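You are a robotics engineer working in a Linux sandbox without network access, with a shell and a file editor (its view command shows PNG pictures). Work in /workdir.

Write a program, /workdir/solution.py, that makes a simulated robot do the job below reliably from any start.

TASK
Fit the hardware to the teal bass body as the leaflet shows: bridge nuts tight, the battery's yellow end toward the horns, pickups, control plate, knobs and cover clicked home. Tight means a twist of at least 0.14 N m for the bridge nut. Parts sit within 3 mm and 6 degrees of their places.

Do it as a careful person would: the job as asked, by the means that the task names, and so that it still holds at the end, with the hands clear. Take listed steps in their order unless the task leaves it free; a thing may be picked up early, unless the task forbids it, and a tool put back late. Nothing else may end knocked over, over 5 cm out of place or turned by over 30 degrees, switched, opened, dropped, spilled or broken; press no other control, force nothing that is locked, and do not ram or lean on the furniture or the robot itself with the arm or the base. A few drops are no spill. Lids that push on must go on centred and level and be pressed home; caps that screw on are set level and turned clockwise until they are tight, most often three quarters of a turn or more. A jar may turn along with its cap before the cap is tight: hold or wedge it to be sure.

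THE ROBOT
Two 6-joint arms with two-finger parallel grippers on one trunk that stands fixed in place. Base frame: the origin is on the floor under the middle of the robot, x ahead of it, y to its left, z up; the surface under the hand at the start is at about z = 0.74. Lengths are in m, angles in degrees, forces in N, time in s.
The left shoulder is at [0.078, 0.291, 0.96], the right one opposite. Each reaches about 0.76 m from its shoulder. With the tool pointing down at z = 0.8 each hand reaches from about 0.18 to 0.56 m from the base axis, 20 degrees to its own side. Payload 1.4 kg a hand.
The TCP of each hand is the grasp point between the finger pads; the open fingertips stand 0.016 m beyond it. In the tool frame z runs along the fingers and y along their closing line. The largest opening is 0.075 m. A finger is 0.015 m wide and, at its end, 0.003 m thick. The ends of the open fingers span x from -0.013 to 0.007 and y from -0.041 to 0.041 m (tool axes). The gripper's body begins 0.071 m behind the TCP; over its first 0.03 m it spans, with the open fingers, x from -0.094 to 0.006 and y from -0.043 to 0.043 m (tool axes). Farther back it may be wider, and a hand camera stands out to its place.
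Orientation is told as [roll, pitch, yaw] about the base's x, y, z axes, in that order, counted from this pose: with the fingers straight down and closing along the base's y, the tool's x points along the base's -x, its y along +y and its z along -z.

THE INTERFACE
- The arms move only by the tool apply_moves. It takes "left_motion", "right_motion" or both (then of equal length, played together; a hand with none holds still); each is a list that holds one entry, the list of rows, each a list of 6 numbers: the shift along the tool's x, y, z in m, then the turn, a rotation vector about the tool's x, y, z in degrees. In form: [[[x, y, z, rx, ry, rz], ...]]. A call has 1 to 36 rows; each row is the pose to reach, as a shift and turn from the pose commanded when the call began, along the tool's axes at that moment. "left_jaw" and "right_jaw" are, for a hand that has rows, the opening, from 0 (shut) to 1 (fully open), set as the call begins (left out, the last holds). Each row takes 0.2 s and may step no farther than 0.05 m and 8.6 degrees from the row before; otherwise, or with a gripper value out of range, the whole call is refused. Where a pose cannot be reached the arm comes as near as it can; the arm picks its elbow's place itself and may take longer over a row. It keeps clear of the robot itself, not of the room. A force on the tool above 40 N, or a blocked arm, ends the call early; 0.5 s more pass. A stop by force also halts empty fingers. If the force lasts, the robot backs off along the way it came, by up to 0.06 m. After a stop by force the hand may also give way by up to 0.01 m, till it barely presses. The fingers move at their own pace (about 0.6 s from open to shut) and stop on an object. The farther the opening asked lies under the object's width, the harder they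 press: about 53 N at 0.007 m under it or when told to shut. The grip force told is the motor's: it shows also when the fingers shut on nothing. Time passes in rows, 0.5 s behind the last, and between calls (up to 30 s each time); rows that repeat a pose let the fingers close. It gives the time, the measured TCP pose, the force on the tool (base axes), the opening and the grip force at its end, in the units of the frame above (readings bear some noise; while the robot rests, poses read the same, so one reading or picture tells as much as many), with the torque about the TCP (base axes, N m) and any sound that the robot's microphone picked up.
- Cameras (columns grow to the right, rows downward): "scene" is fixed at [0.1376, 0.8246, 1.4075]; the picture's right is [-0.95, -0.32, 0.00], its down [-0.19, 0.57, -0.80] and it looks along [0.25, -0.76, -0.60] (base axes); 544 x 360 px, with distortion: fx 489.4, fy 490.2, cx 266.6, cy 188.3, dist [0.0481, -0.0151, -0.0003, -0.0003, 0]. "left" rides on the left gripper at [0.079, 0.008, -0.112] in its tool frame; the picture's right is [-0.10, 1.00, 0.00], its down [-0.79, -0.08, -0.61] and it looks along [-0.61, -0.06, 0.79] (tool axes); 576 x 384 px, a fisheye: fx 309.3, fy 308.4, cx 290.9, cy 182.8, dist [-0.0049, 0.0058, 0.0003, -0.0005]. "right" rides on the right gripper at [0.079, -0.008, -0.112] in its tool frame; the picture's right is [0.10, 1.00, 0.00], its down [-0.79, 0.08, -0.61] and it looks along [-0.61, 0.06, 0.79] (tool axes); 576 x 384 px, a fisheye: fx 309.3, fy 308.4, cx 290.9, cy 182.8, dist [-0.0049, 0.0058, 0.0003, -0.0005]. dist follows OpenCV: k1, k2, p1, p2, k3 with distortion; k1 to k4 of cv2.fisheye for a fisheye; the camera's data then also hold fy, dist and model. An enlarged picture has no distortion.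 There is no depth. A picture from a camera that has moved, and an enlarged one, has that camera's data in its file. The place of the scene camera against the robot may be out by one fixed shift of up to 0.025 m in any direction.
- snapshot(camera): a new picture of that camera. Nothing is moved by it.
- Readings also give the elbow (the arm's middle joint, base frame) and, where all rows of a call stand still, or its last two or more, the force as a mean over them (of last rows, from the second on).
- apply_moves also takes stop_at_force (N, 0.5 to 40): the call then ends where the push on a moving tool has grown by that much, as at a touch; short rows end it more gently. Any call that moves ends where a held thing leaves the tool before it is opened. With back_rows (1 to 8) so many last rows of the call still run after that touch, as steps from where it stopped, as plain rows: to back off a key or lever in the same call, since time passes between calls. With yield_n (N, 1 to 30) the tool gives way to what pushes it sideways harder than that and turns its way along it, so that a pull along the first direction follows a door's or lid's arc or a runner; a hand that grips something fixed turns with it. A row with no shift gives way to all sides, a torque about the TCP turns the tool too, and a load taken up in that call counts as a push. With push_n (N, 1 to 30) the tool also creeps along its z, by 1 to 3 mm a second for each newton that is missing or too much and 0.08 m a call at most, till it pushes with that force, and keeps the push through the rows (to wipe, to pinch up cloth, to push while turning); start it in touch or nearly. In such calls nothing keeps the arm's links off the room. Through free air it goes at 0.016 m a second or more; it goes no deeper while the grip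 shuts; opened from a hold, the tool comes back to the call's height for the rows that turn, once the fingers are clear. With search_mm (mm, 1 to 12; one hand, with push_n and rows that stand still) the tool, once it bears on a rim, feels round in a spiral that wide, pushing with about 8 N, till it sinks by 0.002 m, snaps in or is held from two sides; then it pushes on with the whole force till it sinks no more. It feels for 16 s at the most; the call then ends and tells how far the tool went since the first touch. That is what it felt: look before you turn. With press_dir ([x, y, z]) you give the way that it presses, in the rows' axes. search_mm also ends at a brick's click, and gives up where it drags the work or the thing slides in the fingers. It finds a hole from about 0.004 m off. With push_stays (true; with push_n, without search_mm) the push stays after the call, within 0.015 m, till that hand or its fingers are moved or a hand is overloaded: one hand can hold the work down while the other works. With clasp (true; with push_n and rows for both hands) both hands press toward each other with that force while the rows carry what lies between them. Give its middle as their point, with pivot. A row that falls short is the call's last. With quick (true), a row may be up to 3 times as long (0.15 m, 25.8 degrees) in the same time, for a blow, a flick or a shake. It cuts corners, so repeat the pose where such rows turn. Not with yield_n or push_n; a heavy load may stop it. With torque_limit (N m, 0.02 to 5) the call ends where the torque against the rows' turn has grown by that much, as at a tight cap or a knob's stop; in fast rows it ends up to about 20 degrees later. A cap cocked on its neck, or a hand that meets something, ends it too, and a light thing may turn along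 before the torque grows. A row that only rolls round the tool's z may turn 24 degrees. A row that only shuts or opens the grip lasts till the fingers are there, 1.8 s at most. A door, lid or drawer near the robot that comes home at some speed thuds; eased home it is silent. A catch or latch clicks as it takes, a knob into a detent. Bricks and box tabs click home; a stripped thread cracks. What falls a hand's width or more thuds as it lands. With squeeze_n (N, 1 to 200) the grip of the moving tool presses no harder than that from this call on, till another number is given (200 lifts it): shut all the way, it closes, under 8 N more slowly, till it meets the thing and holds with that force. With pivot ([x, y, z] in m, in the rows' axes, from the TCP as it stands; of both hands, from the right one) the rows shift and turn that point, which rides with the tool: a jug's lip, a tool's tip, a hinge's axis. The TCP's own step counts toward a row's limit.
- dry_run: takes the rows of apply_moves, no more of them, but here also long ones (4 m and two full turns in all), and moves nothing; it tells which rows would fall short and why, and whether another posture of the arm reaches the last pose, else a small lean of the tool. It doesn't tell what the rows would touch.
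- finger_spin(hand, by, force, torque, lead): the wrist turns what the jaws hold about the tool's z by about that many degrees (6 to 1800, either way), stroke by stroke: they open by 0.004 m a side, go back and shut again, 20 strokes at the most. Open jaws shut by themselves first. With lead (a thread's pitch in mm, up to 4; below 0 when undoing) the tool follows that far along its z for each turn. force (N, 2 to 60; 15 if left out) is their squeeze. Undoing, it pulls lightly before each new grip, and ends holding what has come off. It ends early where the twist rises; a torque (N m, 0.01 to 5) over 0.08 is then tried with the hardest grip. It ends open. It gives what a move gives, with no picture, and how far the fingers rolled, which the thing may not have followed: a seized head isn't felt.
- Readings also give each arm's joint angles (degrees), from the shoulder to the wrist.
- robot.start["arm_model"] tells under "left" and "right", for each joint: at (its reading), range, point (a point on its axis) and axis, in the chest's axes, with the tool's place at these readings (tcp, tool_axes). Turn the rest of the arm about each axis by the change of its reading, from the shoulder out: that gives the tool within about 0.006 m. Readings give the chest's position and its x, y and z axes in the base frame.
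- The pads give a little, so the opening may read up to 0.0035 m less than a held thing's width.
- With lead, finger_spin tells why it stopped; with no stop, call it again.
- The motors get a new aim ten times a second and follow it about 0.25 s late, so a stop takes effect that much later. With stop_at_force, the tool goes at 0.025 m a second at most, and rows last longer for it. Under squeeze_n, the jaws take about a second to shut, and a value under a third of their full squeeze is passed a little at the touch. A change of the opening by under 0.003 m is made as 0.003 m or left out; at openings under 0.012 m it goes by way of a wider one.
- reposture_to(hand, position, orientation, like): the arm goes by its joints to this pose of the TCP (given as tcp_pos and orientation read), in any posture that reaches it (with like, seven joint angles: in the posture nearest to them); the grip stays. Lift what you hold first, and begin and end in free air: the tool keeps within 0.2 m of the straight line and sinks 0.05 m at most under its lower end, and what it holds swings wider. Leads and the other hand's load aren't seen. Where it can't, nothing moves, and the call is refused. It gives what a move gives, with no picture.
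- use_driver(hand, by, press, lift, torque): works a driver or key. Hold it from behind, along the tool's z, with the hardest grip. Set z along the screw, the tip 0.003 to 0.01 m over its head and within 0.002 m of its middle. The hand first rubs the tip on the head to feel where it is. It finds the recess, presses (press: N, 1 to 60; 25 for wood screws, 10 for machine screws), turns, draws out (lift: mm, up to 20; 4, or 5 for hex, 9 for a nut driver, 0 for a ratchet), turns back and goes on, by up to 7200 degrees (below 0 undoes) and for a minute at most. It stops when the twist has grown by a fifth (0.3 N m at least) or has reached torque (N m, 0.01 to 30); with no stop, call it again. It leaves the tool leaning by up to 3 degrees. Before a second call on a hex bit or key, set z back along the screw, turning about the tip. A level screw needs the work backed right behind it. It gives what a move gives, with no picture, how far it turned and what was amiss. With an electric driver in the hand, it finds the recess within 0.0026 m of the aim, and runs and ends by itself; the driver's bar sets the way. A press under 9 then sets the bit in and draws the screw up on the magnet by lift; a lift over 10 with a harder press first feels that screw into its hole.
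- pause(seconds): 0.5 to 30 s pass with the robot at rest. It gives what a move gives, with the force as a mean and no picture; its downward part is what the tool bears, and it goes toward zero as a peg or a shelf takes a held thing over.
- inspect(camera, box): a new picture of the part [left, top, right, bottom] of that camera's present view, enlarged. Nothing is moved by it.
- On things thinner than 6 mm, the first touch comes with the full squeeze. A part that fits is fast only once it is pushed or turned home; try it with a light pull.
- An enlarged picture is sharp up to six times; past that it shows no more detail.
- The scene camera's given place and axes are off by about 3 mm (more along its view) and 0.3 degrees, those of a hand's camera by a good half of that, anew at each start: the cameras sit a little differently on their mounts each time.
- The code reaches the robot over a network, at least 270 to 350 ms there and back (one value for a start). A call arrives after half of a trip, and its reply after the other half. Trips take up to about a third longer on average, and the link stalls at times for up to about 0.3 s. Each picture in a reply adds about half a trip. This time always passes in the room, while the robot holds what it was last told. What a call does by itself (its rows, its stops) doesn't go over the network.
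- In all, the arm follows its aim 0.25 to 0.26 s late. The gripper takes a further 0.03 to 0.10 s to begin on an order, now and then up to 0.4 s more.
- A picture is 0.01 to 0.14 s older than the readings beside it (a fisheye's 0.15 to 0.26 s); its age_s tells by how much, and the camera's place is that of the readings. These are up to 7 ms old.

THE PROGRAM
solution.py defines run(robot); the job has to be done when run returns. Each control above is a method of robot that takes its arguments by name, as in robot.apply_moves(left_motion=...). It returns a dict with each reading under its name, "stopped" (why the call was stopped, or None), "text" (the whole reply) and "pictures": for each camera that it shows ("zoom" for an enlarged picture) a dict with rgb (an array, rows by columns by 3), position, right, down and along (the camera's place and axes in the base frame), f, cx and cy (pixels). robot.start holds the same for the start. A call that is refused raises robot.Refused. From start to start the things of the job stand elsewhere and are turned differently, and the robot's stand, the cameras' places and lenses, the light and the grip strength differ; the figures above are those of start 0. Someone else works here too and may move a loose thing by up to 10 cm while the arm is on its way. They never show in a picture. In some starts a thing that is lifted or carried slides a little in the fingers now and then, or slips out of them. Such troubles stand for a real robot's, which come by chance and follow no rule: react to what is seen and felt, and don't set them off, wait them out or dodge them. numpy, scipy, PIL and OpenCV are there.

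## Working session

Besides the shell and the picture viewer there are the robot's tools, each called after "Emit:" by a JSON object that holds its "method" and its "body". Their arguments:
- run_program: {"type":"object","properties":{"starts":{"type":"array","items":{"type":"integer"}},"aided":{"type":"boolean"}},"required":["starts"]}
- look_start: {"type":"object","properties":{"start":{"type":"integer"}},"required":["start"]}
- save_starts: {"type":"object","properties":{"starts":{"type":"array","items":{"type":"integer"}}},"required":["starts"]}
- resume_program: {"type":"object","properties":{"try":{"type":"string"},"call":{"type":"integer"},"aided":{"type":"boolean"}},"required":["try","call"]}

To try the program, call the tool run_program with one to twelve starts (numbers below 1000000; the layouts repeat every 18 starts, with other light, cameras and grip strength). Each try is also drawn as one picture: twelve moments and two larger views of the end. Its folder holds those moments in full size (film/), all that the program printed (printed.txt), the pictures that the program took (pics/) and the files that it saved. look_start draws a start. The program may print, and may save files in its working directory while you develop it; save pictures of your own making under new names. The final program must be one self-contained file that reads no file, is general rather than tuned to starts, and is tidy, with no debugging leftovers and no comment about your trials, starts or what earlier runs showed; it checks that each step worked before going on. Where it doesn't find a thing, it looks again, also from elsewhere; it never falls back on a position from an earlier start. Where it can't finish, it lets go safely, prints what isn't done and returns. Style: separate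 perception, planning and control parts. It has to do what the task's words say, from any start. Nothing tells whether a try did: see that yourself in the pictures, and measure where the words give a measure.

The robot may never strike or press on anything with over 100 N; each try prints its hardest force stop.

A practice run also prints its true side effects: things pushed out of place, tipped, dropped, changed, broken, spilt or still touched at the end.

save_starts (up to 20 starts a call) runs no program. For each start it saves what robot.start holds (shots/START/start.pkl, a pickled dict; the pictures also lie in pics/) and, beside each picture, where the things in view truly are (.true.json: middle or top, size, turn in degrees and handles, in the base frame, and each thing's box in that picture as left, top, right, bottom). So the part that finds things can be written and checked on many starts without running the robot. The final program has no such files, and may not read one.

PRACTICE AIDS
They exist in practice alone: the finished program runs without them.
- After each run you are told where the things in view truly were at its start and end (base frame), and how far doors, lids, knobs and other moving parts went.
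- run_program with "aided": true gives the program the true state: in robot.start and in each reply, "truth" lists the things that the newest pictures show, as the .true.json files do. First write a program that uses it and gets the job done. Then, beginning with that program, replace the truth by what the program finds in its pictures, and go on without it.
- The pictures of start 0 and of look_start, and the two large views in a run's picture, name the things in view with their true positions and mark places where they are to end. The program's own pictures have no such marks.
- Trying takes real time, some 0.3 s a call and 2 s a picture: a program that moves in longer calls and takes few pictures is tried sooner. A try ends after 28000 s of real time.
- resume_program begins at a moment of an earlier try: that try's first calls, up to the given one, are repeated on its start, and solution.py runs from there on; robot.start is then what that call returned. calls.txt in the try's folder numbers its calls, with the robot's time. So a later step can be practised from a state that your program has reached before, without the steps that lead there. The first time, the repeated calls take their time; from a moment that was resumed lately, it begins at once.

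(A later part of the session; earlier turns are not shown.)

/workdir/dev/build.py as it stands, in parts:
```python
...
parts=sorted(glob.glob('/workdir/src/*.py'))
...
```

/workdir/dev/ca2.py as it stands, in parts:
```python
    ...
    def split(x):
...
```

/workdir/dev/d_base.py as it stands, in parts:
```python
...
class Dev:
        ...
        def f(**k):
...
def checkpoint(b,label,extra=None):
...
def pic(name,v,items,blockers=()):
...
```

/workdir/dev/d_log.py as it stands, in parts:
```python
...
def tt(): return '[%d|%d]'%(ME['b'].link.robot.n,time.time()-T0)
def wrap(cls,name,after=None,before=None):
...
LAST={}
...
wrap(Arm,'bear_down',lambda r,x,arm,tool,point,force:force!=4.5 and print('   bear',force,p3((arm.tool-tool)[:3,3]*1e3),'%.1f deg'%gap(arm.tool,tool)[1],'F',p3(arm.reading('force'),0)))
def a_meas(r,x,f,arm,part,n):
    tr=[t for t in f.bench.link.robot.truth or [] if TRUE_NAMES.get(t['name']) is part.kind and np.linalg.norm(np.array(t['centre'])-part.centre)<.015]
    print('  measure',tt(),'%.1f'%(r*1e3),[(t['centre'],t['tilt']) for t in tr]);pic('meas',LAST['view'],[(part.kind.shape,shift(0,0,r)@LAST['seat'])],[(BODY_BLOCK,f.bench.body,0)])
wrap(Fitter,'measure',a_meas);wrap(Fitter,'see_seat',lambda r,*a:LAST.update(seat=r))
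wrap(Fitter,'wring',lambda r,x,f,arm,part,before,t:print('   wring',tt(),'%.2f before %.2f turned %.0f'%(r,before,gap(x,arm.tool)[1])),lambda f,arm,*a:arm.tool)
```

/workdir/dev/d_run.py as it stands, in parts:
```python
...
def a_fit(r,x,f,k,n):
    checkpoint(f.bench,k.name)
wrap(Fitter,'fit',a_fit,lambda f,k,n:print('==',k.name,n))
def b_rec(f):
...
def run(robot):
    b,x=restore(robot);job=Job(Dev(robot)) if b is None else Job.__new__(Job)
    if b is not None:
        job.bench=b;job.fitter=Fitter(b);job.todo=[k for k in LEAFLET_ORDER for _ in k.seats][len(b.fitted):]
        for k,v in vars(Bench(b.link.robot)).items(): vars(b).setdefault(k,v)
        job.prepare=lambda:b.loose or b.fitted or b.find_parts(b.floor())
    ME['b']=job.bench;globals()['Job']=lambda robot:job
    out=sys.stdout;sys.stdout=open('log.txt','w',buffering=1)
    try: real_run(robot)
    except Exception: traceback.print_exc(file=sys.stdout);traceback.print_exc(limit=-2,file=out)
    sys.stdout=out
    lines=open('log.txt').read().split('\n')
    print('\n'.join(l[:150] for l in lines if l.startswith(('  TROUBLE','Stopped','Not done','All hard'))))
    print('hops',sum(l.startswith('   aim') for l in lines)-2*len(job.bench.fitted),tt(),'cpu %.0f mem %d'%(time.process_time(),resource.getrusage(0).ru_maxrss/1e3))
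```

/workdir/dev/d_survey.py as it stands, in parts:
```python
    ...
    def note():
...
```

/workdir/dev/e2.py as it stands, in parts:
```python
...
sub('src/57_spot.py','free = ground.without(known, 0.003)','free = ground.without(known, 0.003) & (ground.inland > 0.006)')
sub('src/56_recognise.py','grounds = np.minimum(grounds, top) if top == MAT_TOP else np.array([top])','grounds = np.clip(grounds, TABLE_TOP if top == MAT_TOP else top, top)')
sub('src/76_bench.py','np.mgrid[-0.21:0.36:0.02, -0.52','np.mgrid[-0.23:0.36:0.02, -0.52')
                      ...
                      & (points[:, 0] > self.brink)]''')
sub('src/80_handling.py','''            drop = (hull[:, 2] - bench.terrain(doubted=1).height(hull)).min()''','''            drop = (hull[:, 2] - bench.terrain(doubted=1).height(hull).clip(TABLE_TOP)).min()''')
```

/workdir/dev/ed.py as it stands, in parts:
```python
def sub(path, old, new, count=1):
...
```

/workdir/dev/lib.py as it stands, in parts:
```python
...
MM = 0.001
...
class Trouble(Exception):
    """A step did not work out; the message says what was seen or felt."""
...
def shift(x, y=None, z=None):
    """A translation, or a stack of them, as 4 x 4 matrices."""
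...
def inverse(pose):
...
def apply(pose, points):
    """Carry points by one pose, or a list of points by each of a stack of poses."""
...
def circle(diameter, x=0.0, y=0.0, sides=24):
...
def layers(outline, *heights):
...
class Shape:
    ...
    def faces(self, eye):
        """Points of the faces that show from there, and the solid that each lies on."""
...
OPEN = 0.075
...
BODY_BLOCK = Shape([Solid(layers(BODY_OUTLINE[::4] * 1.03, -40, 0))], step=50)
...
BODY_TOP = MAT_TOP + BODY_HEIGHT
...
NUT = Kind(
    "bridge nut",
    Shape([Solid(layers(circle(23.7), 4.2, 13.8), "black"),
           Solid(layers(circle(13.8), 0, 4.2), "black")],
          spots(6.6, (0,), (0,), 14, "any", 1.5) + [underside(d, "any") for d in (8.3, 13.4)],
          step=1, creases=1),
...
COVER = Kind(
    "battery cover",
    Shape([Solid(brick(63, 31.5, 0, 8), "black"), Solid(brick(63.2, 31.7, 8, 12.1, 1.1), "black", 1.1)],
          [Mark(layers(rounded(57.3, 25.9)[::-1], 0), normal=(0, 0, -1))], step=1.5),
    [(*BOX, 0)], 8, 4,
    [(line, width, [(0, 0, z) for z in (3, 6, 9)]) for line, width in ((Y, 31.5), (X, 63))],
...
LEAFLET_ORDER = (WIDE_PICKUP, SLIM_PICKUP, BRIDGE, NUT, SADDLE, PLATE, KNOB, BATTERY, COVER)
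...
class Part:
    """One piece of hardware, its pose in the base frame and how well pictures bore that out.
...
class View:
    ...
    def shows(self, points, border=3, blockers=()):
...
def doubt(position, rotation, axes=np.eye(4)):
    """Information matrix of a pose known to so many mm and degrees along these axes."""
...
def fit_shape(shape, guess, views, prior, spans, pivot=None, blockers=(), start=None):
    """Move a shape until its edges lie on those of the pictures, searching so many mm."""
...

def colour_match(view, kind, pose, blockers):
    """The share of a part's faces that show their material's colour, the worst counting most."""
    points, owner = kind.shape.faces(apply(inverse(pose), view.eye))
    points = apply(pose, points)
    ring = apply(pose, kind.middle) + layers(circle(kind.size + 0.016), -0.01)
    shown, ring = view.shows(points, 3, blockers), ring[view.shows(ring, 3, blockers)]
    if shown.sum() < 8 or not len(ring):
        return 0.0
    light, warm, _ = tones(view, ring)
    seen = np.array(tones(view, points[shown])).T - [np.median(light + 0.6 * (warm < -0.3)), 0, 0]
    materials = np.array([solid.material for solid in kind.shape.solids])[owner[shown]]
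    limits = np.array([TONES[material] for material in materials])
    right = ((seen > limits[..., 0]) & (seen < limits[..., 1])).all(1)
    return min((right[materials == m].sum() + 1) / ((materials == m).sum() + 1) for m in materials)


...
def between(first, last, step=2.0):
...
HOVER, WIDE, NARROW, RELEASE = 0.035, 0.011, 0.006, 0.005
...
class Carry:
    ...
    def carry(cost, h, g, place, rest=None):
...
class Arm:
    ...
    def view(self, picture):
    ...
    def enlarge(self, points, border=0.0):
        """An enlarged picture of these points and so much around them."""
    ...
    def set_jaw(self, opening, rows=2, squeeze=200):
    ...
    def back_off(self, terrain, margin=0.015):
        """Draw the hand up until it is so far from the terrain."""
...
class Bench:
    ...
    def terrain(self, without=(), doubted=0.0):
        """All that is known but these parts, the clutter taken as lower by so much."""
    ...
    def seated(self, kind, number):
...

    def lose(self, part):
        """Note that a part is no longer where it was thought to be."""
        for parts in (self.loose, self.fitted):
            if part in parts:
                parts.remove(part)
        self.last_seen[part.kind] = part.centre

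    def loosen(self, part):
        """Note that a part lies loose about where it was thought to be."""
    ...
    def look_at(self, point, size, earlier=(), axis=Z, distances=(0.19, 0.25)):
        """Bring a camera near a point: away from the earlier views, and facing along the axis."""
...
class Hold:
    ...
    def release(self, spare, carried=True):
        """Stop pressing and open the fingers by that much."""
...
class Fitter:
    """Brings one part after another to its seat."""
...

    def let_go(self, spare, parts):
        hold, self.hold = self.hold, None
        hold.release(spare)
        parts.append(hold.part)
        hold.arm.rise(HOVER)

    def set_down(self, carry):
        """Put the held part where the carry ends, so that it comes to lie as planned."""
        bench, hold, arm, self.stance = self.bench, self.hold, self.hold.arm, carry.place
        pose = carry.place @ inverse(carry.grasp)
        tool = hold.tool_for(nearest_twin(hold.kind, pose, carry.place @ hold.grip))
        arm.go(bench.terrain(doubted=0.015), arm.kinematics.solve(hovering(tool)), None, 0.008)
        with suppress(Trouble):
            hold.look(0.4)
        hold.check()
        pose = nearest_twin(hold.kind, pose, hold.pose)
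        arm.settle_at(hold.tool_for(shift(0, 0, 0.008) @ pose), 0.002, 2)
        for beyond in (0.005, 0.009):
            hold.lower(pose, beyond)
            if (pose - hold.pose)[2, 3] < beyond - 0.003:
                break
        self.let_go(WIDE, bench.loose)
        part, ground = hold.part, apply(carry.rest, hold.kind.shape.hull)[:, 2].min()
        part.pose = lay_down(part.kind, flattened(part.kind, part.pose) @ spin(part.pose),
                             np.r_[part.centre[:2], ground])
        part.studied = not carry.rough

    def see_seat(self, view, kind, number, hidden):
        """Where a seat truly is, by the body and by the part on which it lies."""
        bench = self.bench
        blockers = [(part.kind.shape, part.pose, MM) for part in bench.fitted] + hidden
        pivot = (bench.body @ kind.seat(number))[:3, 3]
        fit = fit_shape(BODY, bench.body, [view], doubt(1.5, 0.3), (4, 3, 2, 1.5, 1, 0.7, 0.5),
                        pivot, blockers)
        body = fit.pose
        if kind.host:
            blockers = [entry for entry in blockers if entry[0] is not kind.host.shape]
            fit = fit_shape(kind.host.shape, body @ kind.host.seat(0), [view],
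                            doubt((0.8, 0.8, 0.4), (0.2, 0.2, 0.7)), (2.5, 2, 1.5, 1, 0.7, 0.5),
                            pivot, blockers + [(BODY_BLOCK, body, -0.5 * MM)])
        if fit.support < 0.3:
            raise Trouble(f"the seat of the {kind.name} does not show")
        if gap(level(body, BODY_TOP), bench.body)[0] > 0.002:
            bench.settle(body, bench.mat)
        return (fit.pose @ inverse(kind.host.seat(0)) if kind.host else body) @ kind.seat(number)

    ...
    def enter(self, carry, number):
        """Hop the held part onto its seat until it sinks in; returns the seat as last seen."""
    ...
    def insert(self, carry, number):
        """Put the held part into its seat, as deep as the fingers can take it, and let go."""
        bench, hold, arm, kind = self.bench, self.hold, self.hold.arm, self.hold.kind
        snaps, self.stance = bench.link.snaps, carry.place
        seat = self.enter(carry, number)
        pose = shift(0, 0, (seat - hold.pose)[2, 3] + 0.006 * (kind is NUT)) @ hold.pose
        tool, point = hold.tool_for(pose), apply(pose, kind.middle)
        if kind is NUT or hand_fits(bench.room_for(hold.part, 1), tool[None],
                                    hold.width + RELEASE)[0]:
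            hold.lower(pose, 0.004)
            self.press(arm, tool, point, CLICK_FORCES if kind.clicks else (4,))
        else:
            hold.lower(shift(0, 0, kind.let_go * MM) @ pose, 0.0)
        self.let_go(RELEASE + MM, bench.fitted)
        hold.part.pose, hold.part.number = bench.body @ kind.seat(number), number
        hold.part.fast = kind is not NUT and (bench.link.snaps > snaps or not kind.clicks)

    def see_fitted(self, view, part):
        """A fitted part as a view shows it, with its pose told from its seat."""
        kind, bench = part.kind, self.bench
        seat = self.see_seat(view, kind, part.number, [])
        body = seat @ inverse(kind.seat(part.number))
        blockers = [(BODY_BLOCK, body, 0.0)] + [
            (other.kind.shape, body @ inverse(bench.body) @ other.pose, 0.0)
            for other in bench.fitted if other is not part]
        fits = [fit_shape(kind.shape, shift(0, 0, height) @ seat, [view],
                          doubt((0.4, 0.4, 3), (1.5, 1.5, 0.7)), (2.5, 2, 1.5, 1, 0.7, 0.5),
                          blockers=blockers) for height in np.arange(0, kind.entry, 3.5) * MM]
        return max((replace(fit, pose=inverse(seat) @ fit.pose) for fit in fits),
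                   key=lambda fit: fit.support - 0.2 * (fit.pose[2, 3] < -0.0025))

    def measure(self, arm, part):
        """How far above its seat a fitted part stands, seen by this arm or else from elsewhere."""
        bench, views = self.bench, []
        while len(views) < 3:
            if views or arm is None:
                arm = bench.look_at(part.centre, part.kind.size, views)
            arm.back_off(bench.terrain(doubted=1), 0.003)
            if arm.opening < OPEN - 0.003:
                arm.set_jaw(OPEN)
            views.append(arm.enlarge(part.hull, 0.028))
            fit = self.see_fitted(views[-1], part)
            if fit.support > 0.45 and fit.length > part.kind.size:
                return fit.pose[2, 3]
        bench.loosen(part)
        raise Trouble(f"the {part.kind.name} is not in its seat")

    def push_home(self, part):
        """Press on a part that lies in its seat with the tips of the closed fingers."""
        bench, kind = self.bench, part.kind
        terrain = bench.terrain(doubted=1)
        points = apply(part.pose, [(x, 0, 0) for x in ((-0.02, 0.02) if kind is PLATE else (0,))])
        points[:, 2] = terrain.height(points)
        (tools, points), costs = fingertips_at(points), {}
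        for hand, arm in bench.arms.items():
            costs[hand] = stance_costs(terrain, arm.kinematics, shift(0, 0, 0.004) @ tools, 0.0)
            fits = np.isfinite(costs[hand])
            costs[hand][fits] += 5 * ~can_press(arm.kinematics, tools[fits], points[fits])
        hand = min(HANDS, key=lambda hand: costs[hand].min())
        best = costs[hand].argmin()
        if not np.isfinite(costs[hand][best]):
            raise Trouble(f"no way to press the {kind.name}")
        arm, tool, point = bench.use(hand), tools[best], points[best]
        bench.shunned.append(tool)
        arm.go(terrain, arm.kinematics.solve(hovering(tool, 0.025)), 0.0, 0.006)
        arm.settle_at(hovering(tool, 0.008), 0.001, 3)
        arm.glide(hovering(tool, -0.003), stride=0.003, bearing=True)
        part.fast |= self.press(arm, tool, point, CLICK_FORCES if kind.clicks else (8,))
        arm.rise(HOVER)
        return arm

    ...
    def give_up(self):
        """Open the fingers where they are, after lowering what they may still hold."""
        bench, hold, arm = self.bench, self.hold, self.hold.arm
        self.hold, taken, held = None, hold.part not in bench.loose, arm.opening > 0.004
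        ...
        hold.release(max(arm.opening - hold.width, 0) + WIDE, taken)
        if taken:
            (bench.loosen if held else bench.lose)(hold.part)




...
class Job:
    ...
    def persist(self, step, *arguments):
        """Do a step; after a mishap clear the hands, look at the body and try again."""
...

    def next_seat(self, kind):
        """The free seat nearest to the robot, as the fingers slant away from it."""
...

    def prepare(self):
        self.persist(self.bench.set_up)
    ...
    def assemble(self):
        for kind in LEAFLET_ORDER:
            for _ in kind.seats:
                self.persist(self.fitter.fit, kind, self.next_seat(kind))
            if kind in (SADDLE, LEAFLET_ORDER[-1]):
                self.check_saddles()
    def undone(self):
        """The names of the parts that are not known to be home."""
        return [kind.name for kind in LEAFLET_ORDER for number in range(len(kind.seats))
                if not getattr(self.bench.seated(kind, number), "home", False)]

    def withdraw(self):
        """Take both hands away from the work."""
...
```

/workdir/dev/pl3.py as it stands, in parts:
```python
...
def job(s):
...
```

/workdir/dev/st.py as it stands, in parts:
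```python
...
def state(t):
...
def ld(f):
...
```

```bash
cd /workdir/dev && cat > /tmp/e1.py <<'EOF'
from ed import *
sub('src/56_recognise.py','''def colour_match(view, kind, pose, blockers):
    """The share of a part's faces that show their material's colour, the worst counting most."""
    points, owner = kind.shape.faces(apply(inverse(pose), view.eye))
    points = apply(pose, points)
    ring = apply(pose, kind.middle) + layers(circle(kind.size + 0.016), -0.01)
''','''def colour_match(view, kind, pose, blockers, floor=0.0):
    """The share of a part's faces that show their material's colour, the worst counting most."""
    points, owner = kind.shape.faces(apply(inverse(pose), view.eye))
    points = apply(pose, points)
    ring = apply(pose, kind.middle) + layers(circle(kind.size + 0.016), -0.01)
    ring[:, 2] = ring[:, 2].clip(floor)
''')
between('src/80_handling.py','    def see_fitted(','    def push_home(','''    def see_fitted(self, view, part):
        """How far above its seat a view shows a fitted part; None if it does not show it there."""
        kind, bench = part.kind, self.bench
        seat = self.see_seat(view, kind, part.number, [])
        body = seat @ inverse(kind.seat(part.number))
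        blockers = [(BODY_BLOCK, body, 0.0)] + [
            (other.kind.shape, body @ inverse(bench.body) @ other.pose, 0.0)
            for other in bench.fitted if other is not part]
        fits = [fit_shape(kind.shape, shift(0, 0, height) @ seat, [view],
                          doubt((0.4, 0.4, 3), (1.5, 1.5, 0.7)), (2.5, 2, 1.5, 1, 0.7, 0.5),
                          blockers=blockers) for height in np.arange(0, kind.entry, 3.5) * MM]
        fit = max(fits, key=lambda fit: fit.support - 0.2 * ((seat - fit.pose)[2, 3] > 0.0025))
        colour = colour_match(view, kind, fit.pose, blockers, BODY_TOP + 0.003)
        there = fit.support > 0.45 and fit.length > kind.size and colour > 0.55
        return (fit.pose - seat)[2, 3] if there else None

    def measure(self, arm, part):
        """How far above its seat a fitted part stands, seen by this arm or else from elsewhere."""
        bench, views = self.bench, []
        while len(views) < 3:
            if views or arm is None:
                arm = bench.look_at(part.centre, part.kind.size, views)
            arm.back_off(bench.terrain(doubted=1), 0.003)
            if arm.opening < OPEN - 0.003:
                arm.set_jaw(OPEN)
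            views.append(arm.enlarge(part.hull, 0.028))
            height = self.see_fitted(views[-1], part)
            if height is not None:
                return height
        bench.loosen(part)
        raise Trouble(f"the {part.kind.name} is not in its seat")

''')
EOF
python3 /tmp/e1.py 2>&1 || PYTHONPATH=. python3 /tmp/e1.py; cd /workdir && python3 dev/build.py && cat > dev/m3.py <<'EOF'
from st import *
import lib
import collections
R=collections.defaultdict(list);LAST={}
cm=lib.colour_match
def cm2(view,kind,pose,blockers,floor=0):
    r=cm(view,kind,pose,blockers,floor);LAST['c']=r;LAST['f']=[f for f in LAST['fits'] if f.pose is pose][0];return r
lib.colour_match=cm2
fs=lib.fit_shape
def fs2(*a,**k):
    r=fs(*a,**k);LAST.setdefault('fits',[]).append(r);LAST['fits']=LAST['fits'][-20:];return r
lib.fit_shape=fs2
for run in sys.argv[1:]:
    files=sorted(glob.glob(run+'/v_*_meas.pkl'));i=0;pend=[]
    for l in open(run+'/log.txt'):
        if l.startswith('  measure'): pend.append((files[i],l));i+=1
        if l.startswith('CHECKPOINT') and pend:
            b=state(l.split()[-1]);f=Fitter(b);v,_=ld(pend[-1][0]);name=pend[-1][0];pend=[]
            last=b.fitted[-1]
            h=f.see_fitted(v,last);R[last.kind.name+' THERE'].append((LAST['f'].support,LAST['f'].length/last.kind.size,LAST['c'],h is not None))
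            if h is None: print('MISS',name,R[last.kind.name+' THERE'][-1])
            for kind in LEAFLET_ORDER:
                for n in range(len(kind.seats)):
                    if b.seated(kind,n) or kind.host and not b.seated(kind.host,0): continue
                    p=Part(kind,b.body@kind.seat(n),number=n)
                    if v.shows(p.hull).mean()<.6: continue
                    try: h=f.see_fitted(v,p)
                    except Trouble: continue
                    R[kind.name].append((LAST['f'].support,LAST['f'].length/kind.size,LAST['c'],h is not None))
                    if h is not None: print('FALSE',name,kind.name,R[kind.name][-1])
for k,x in sorted(R.items()):
    x=np.array(x)
    if 'THERE' in k: print(k,len(x),x.min(0),np.sort(x[:,2])[:4])
    else: print(k,len(x),x.max(0))
EOF
ls -d runs/04[45]*; cd dev; export OMP_NUM_THREADS=1; (time python3 m3.py ../runs/045* > /tmp/m3a.txt 2>&1) & (python3 m3.py ../runs/044* > /tmp/m3b.txt 2>&1); wait; cat /tmp/m3a.txt /tmp/m3b.txt
```

```text
Traceback (most recent call last):
  File "/tmp/e1.py", line 1, in <module>
    from ed import *
ModuleNotFoundError: No module named 'ed'
runs/044_start52
runs/044_start53
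runs/044_start54
runs/044_start68
runs/044_start69
runs/044_start79
runs/045_start55
runs/045_start58
runs/045_start59
runs/045_start64
runs/045_start86
runs/045_start97
MISS ../runs/045_start64/v_164_meas.pkl (np.float64(0.6742923327382004), np.float64(1.7329052132568639), np.float64(0.3333333333333333), False)
battery 8 [0.62 2.14 0.12 0.  ]
battery THERE 5 [0.64 1.73 0.33 0.  ] [0.33 0.65 0.67 0.77]
battery cover 10 [0.57 3.01 0.47 0.  ]
battery cover THERE 5 [0.57 1.95 0.71 1.  ] [0.71 0.78 0.84 1.  ]
bridge 1 [0.08 2.12 0.07 0.  ]
bridge THERE 6 [0.76 4.5  0.87 1.  ] [0.87 0.88 0.92 0.94]
bridge nut 12 [0.31 3.73 0.47 0.  ]
bridge nut THERE 12 [0.52 3.57 0.76 1.  ] [0.76 0.78 0.83 0.83]
control plate THERE 5 [0.73 2.72 0.6  1.  ] [0.6  0.75 0.98 1.  ]
knob 24 [0.28 3.4  0.84 0.  ]
knob THERE 15 [0.6  2.73 0.87 1.  ] [0.87 0.89 0.93 0.93]
saddle 67 [0.52 3.6  0.03 0.  ]
saddle THERE 20 [0.6  2.34 0.74 1.  ] [0.74 0.76 0.79 0.82]
slim pickup 4 [0.17 1.12 0.03 0.  ]
slim pickup THERE 6 [0.71 1.76 0.55 1.  ] [0.55 0.63 0.72 0.76]
wide pickup THERE 6 [0.75 2.38 0.77 1.  ] [0.77 0.8  0.93 0.95]
MISS ../runs/044_start53/v_140_meas.pkl (np.float64(0.7158320758893583), np.float64(1.598623884180937), np.float64(0.5), False)
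MISS ../runs/044_start69/v_133_meas.pkl (np.float64(0.7090750209222285), np.float64(1.7224331971499507), np.float64(0.5), False)
battery 6 [0.66 2.21 0.11 0.  ]
battery THERE 5 [0.71 1.4  0.5  0.  ] [0.5  0.5  0.75 0.86]
battery cover 9 [0.51 3.   0.62 0.  ]
battery cover THERE 5 [0.65 1.73 0.78 1.  ] [0.78 0.81 0.84 0.86]
bridge 2 [0.1  3.17 0.16 0.  ]
bridge THERE 6 [0.76 4.01 0.88 1.  ] [0.88 0.89 0.9  0.95]
bridge nut 12 [0.31 3.74 0.47 0.  ]
bridge nut THERE 12 [0.56 3.64 0.69 1.  ] [0.69 0.74 0.79 0.81]
control plate THERE 5 [0.67 2.74 0.8  1.  ] [0.8  0.8  0.98 1.  ]
knob 24 [0.33 3.4  0.9  0.  ]
knob THERE 15 [0.57 2.79 0.89 1.  ] [0.89 0.9  0.9  0.93]
saddle 76 [0.58 3.24 0.05 0.  ]
saddle THERE 23 [0.61 2.31 0.76 1.  ] [0.76 0.77 0.79 0.79]
slim pickup 3 [0.42 1.12 0.07 0.  ]
slim pickup THERE 6 [0.74 1.76 0.57 1.  ] [0.57 0.64 0.84 0.89]
wide pickup THERE 6 [0.73 2.38 0.73 1.  ] [0.73 0.91 0.92 0.95]
real	0m58.161s
user	0m53.747s
sys	0m0.481s
```

```bash
cd /workdir/dev && cat > /tmp/e2.py <<'EOF'
from ed import *
sub('src/80_handling.py','''        there = fit.support > 0.45 and fit.length > kind.size and colour > 0.55
''','''        there = (fit.support > 0.45 and fit.length > kind.size
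                 and colour > (0.6 if kind is COVER else 0.25))
''')
sub('src/80_handling.py','''        snaps, self.stance = bench.link.snaps, carry.place
        seat = self.enter(carry, number)
''','''        snaps, self.stance, hold.part.number = bench.link.snaps, carry.place, number
        seat = self.enter(carry, number)
''')
sub('src/80_handling.py','''        self.let_go(RELEASE + MM, bench.fitted)
        hold.part.pose, hold.part.number = bench.body @ kind.seat(number), number
        hold.part.fast = kind is not NUT and (bench.link.snaps > snaps or not kind.clicks)
''','''        hold.part.fast = kind is not NUT and (bench.link.snaps > snaps or not kind.clicks)
        self.let_go(RELEASE + MM, bench.seat)
''')
sub('src/80_handling.py','''    def let_go(self, spare, parts):
        hold, self.hold = self.hold, None
        hold.release(spare)
        parts.append(hold.part)
''','''    def let_go(self, spare, note):
        hold, self.hold = self.hold, None
        hold.release(spare)
        note(hold.part)
''')
sub('src/80_handling.py','''        self.let_go(WIDE, bench.loose)
''','''        self.let_go(WIDE, bench.loose.append)
''')
sub('src/80_handling.py','''        if taken:
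            (bench.loosen if held else bench.lose)(hold.part)
''','''        if taken and bench.over_seat(hold.part):
            bench.seat(hold.part)
        elif taken:
            (bench.loosen if held else bench.lose)(hold.part)
''')
sub('src/76_bench.py','''    def lose(self, part):
''','''    def over_seat(self, part):
        """Whether a part is just above the seat that it is meant for."""
        if part.number is None or self.seated(part.kind, part.number):
            return False
        miss = (part.pose - self.body @ part.kind.seat(part.number))[:3, 3]
        return np.linalg.norm(miss[:2]) < 0.008 and miss[2] < part.kind.entry * MM + 0.02

    def seat(self, part):
        """Note that a part is in its seat."""
        part.pose = self.body @ part.kind.seat(part.number)
        self.fitted.append(part)

    def lose(self, part):
''')
sub('src/90_job.py','''            for _ in kind.seats:
                self.persist(self.fitter.fit, kind, self.next_seat(kind))
''','''            while self.open_seats(kind):
                self.persist(self.fitter.fit, kind, self.open_seats(kind)[0])
''')
between('src/90_job.py','    def next_seat(','    def prepare(','''    def open_seats(self, kind):
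        """The seats with no part home in them, from the robot outward as the fingers slant so."""
        bench = self.bench
        return sorted((number for number in range(len(kind.seats))
                       if not getattr(bench.seated(kind, number), "home", False)),
                      key=lambda number: (bench.body @ kind.seat(number))[0, 3])

''')
between('src/90_job.py','        return [kind.name for kind in LEAFLET_ORDER for number','    def withdraw(','''        return [kind.name for kind in LEAFLET_ORDER for _ in self.open_seats(kind)]

''')
sub('src/90_job.py','''        bench = self.bench
        return sorted((number for number in range(len(kind.seats))
                       if not getattr(bench.seated(kind, number), "home", False)),
                      key=lambda number: (bench.body @ kind.seat(number))[0, 3])
''','''        bench = self.bench
        done = [part.number for part in bench.fitted if part.kind is kind and part.home]
        return sorted(set(range(len(kind.seats))) - set(done),
                      key=lambda number: (bench.body @ kind.seat(number))[0, 3])
''')
sub('src/90_job.py','''        """The names of the parts that are not known to be home."""
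''','''        """The names of the parts that are not known to be home."""
        if self.bench.body is None:
            return [kind.name for kind in LEAFLET_ORDER for _ in kind.seats]
''')
sub('dev/d_log.py','''def a_meas(r,x,f,arm,part,n):''','''def a_meas(r,x,f,view,part):''')
sub('dev/d_log.py','''    print('  measure',tt(),'%.1f'%(r*1e3),[(t['centre'],t['tilt']) for t in tr]);pic('meas',LAST['view'],[(part.kind.shape,shift(0,0,r)@LAST['seat'])],[(BODY_BLOCK,f.bench.body,0)])
wrap(Fitter,'measure',a_meas);''','''    print('  measure',tt(),'NOT THERE' if r is None else '%.1f'%(r*1e3),'col %.2f'%LAST['col'],[(t['centre'],t['tilt']) for t in tr]);pic('meas',LAST['view'],[(part.kind.shape,shift(0,0,r or 0)@LAST['seat'])],[(BODY_BLOCK,f.bench.body,0)])
wrap(globals(),'colour_match',lambda r,*a:LAST.update(col=r))
wrap(Fitter,'see_fitted',a_meas);''')
sub('dev/d_run.py',''';job.todo=[k for k in LEAFLET_ORDER for _ in k.seats][len(b.fitted):]
''','''
        for p in b.fitted: p.home=p.home or p.fast
''')
sub('dev/d_run.py','''    checkpoint(f.bench,k.name)
wrap(Fitter,'fit',a_fit,lambda f,k,n:print('==',k.name,n))''','''    if x is not f.bench.seated(k,n): checkpoint(f.bench,k.name)
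wrap(Fitter,'fit',a_fit,lambda f,k,n:print('==',k.name,n) or (getattr(f.bench.seated(k,n),'home',0) and f.bench.seated(k,n)))''')
EOF
PYTHONPATH=. python3 /tmp/e2.py; cd /workdir; sed -i 's/J.next_seat(\([a-z]*\))/J.open_seats(\1)[0]/' dev/pl3.py; grep -n "open_seats\|next_seat" dev/*.py | grep -v lib.py | cut -c1-200; python3 dev/build.py; python3 dev/names.py; cat src/90_job.py | head -70
```

```text
dev/pl3.py:34:            n=J.open_seats(k)[0];seat=b.body@k.seat(n)
undefined {}
unused []
unused attrs []
long [610, 614, 975, 1111, 1115, 1163, 1287, 1400, 1596, 2124, 2137, 2139, 2675, 2715, 2771]


# ======================================================================================
# The job
# ======================================================================================

class Job:
    """The steps of the leaflet, each tried again after a mishap."""

    ATTEMPTS = 15

    def __init__(self, robot):
        self.bench = Bench(robot)
        self.fitter = Fitter(self.bench)

    def persist(self, step, *arguments):
        """Do a step; after a mishap clear the hands, look at the body and try again."""
        self.bench.shunned.clear()
        for attempt in range(1, self.ATTEMPTS + 1):
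            try:
                return step(*arguments)
            except Trouble as trouble:
                if self.bench.body is not None:
                    self.fitter.recover()
                if attempt == self.ATTEMPTS:
                    raise
                print(f"Trying again: {trouble}.")
                if self.bench.body is not None:
                    with suppress(Trouble):
                        self.bench.find_body_again()

    def open_seats(self, kind):
        """The seats with no part home in them, from the robot outward as the fingers slant so."""
        bench = self.bench
        done = [part.number for part in bench.fitted if part.kind is kind and part.home]
        return sorted(set(range(len(kind.seats))) - set(done),
                      key=lambda number: (bench.body @ kind.seat(number))[0, 3])

    def prepare(self):
        self.persist(self.bench.set_up)
        self.persist(self.bench.find_parts, self.bench.floor())

    def check_saddles(self):
        """The saddles only stand in their pockets: see that each still does, or put it back."""
        for _ in range(3):
            before = list(self.bench.fitted)
            for number in range(len(SADDLE.seats)):
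                self.persist(self.fitter.fit, SADDLE, number)
            if self.bench.fitted == before:
                break

    def assemble(self):
        for kind in LEAFLET_ORDER:
            while self.open_seats(kind):
                self.persist(self.fitter.fit, kind, self.open_seats(kind)[0])
            if kind in (SADDLE, LEAFLET_ORDER[-1]):
                self.check_saddles()

    def undone(self):
        """The names of the parts that are not known to be home."""
        if self.bench.body is None:
            return [kind.name for kind in LEAFLET_ORDER for _ in kind.seats]
        return [kind.name for kind in LEAFLET_ORDER for _ in self.open_seats(kind)]

    def withdraw(self):
        """Take both hands away from the work."""
        if self.bench.body is not None:
            for arm in self.bench.arms.values():
                with suppress(Trouble):
                    arm.go(self.bench.terrain(), PARKED)
```

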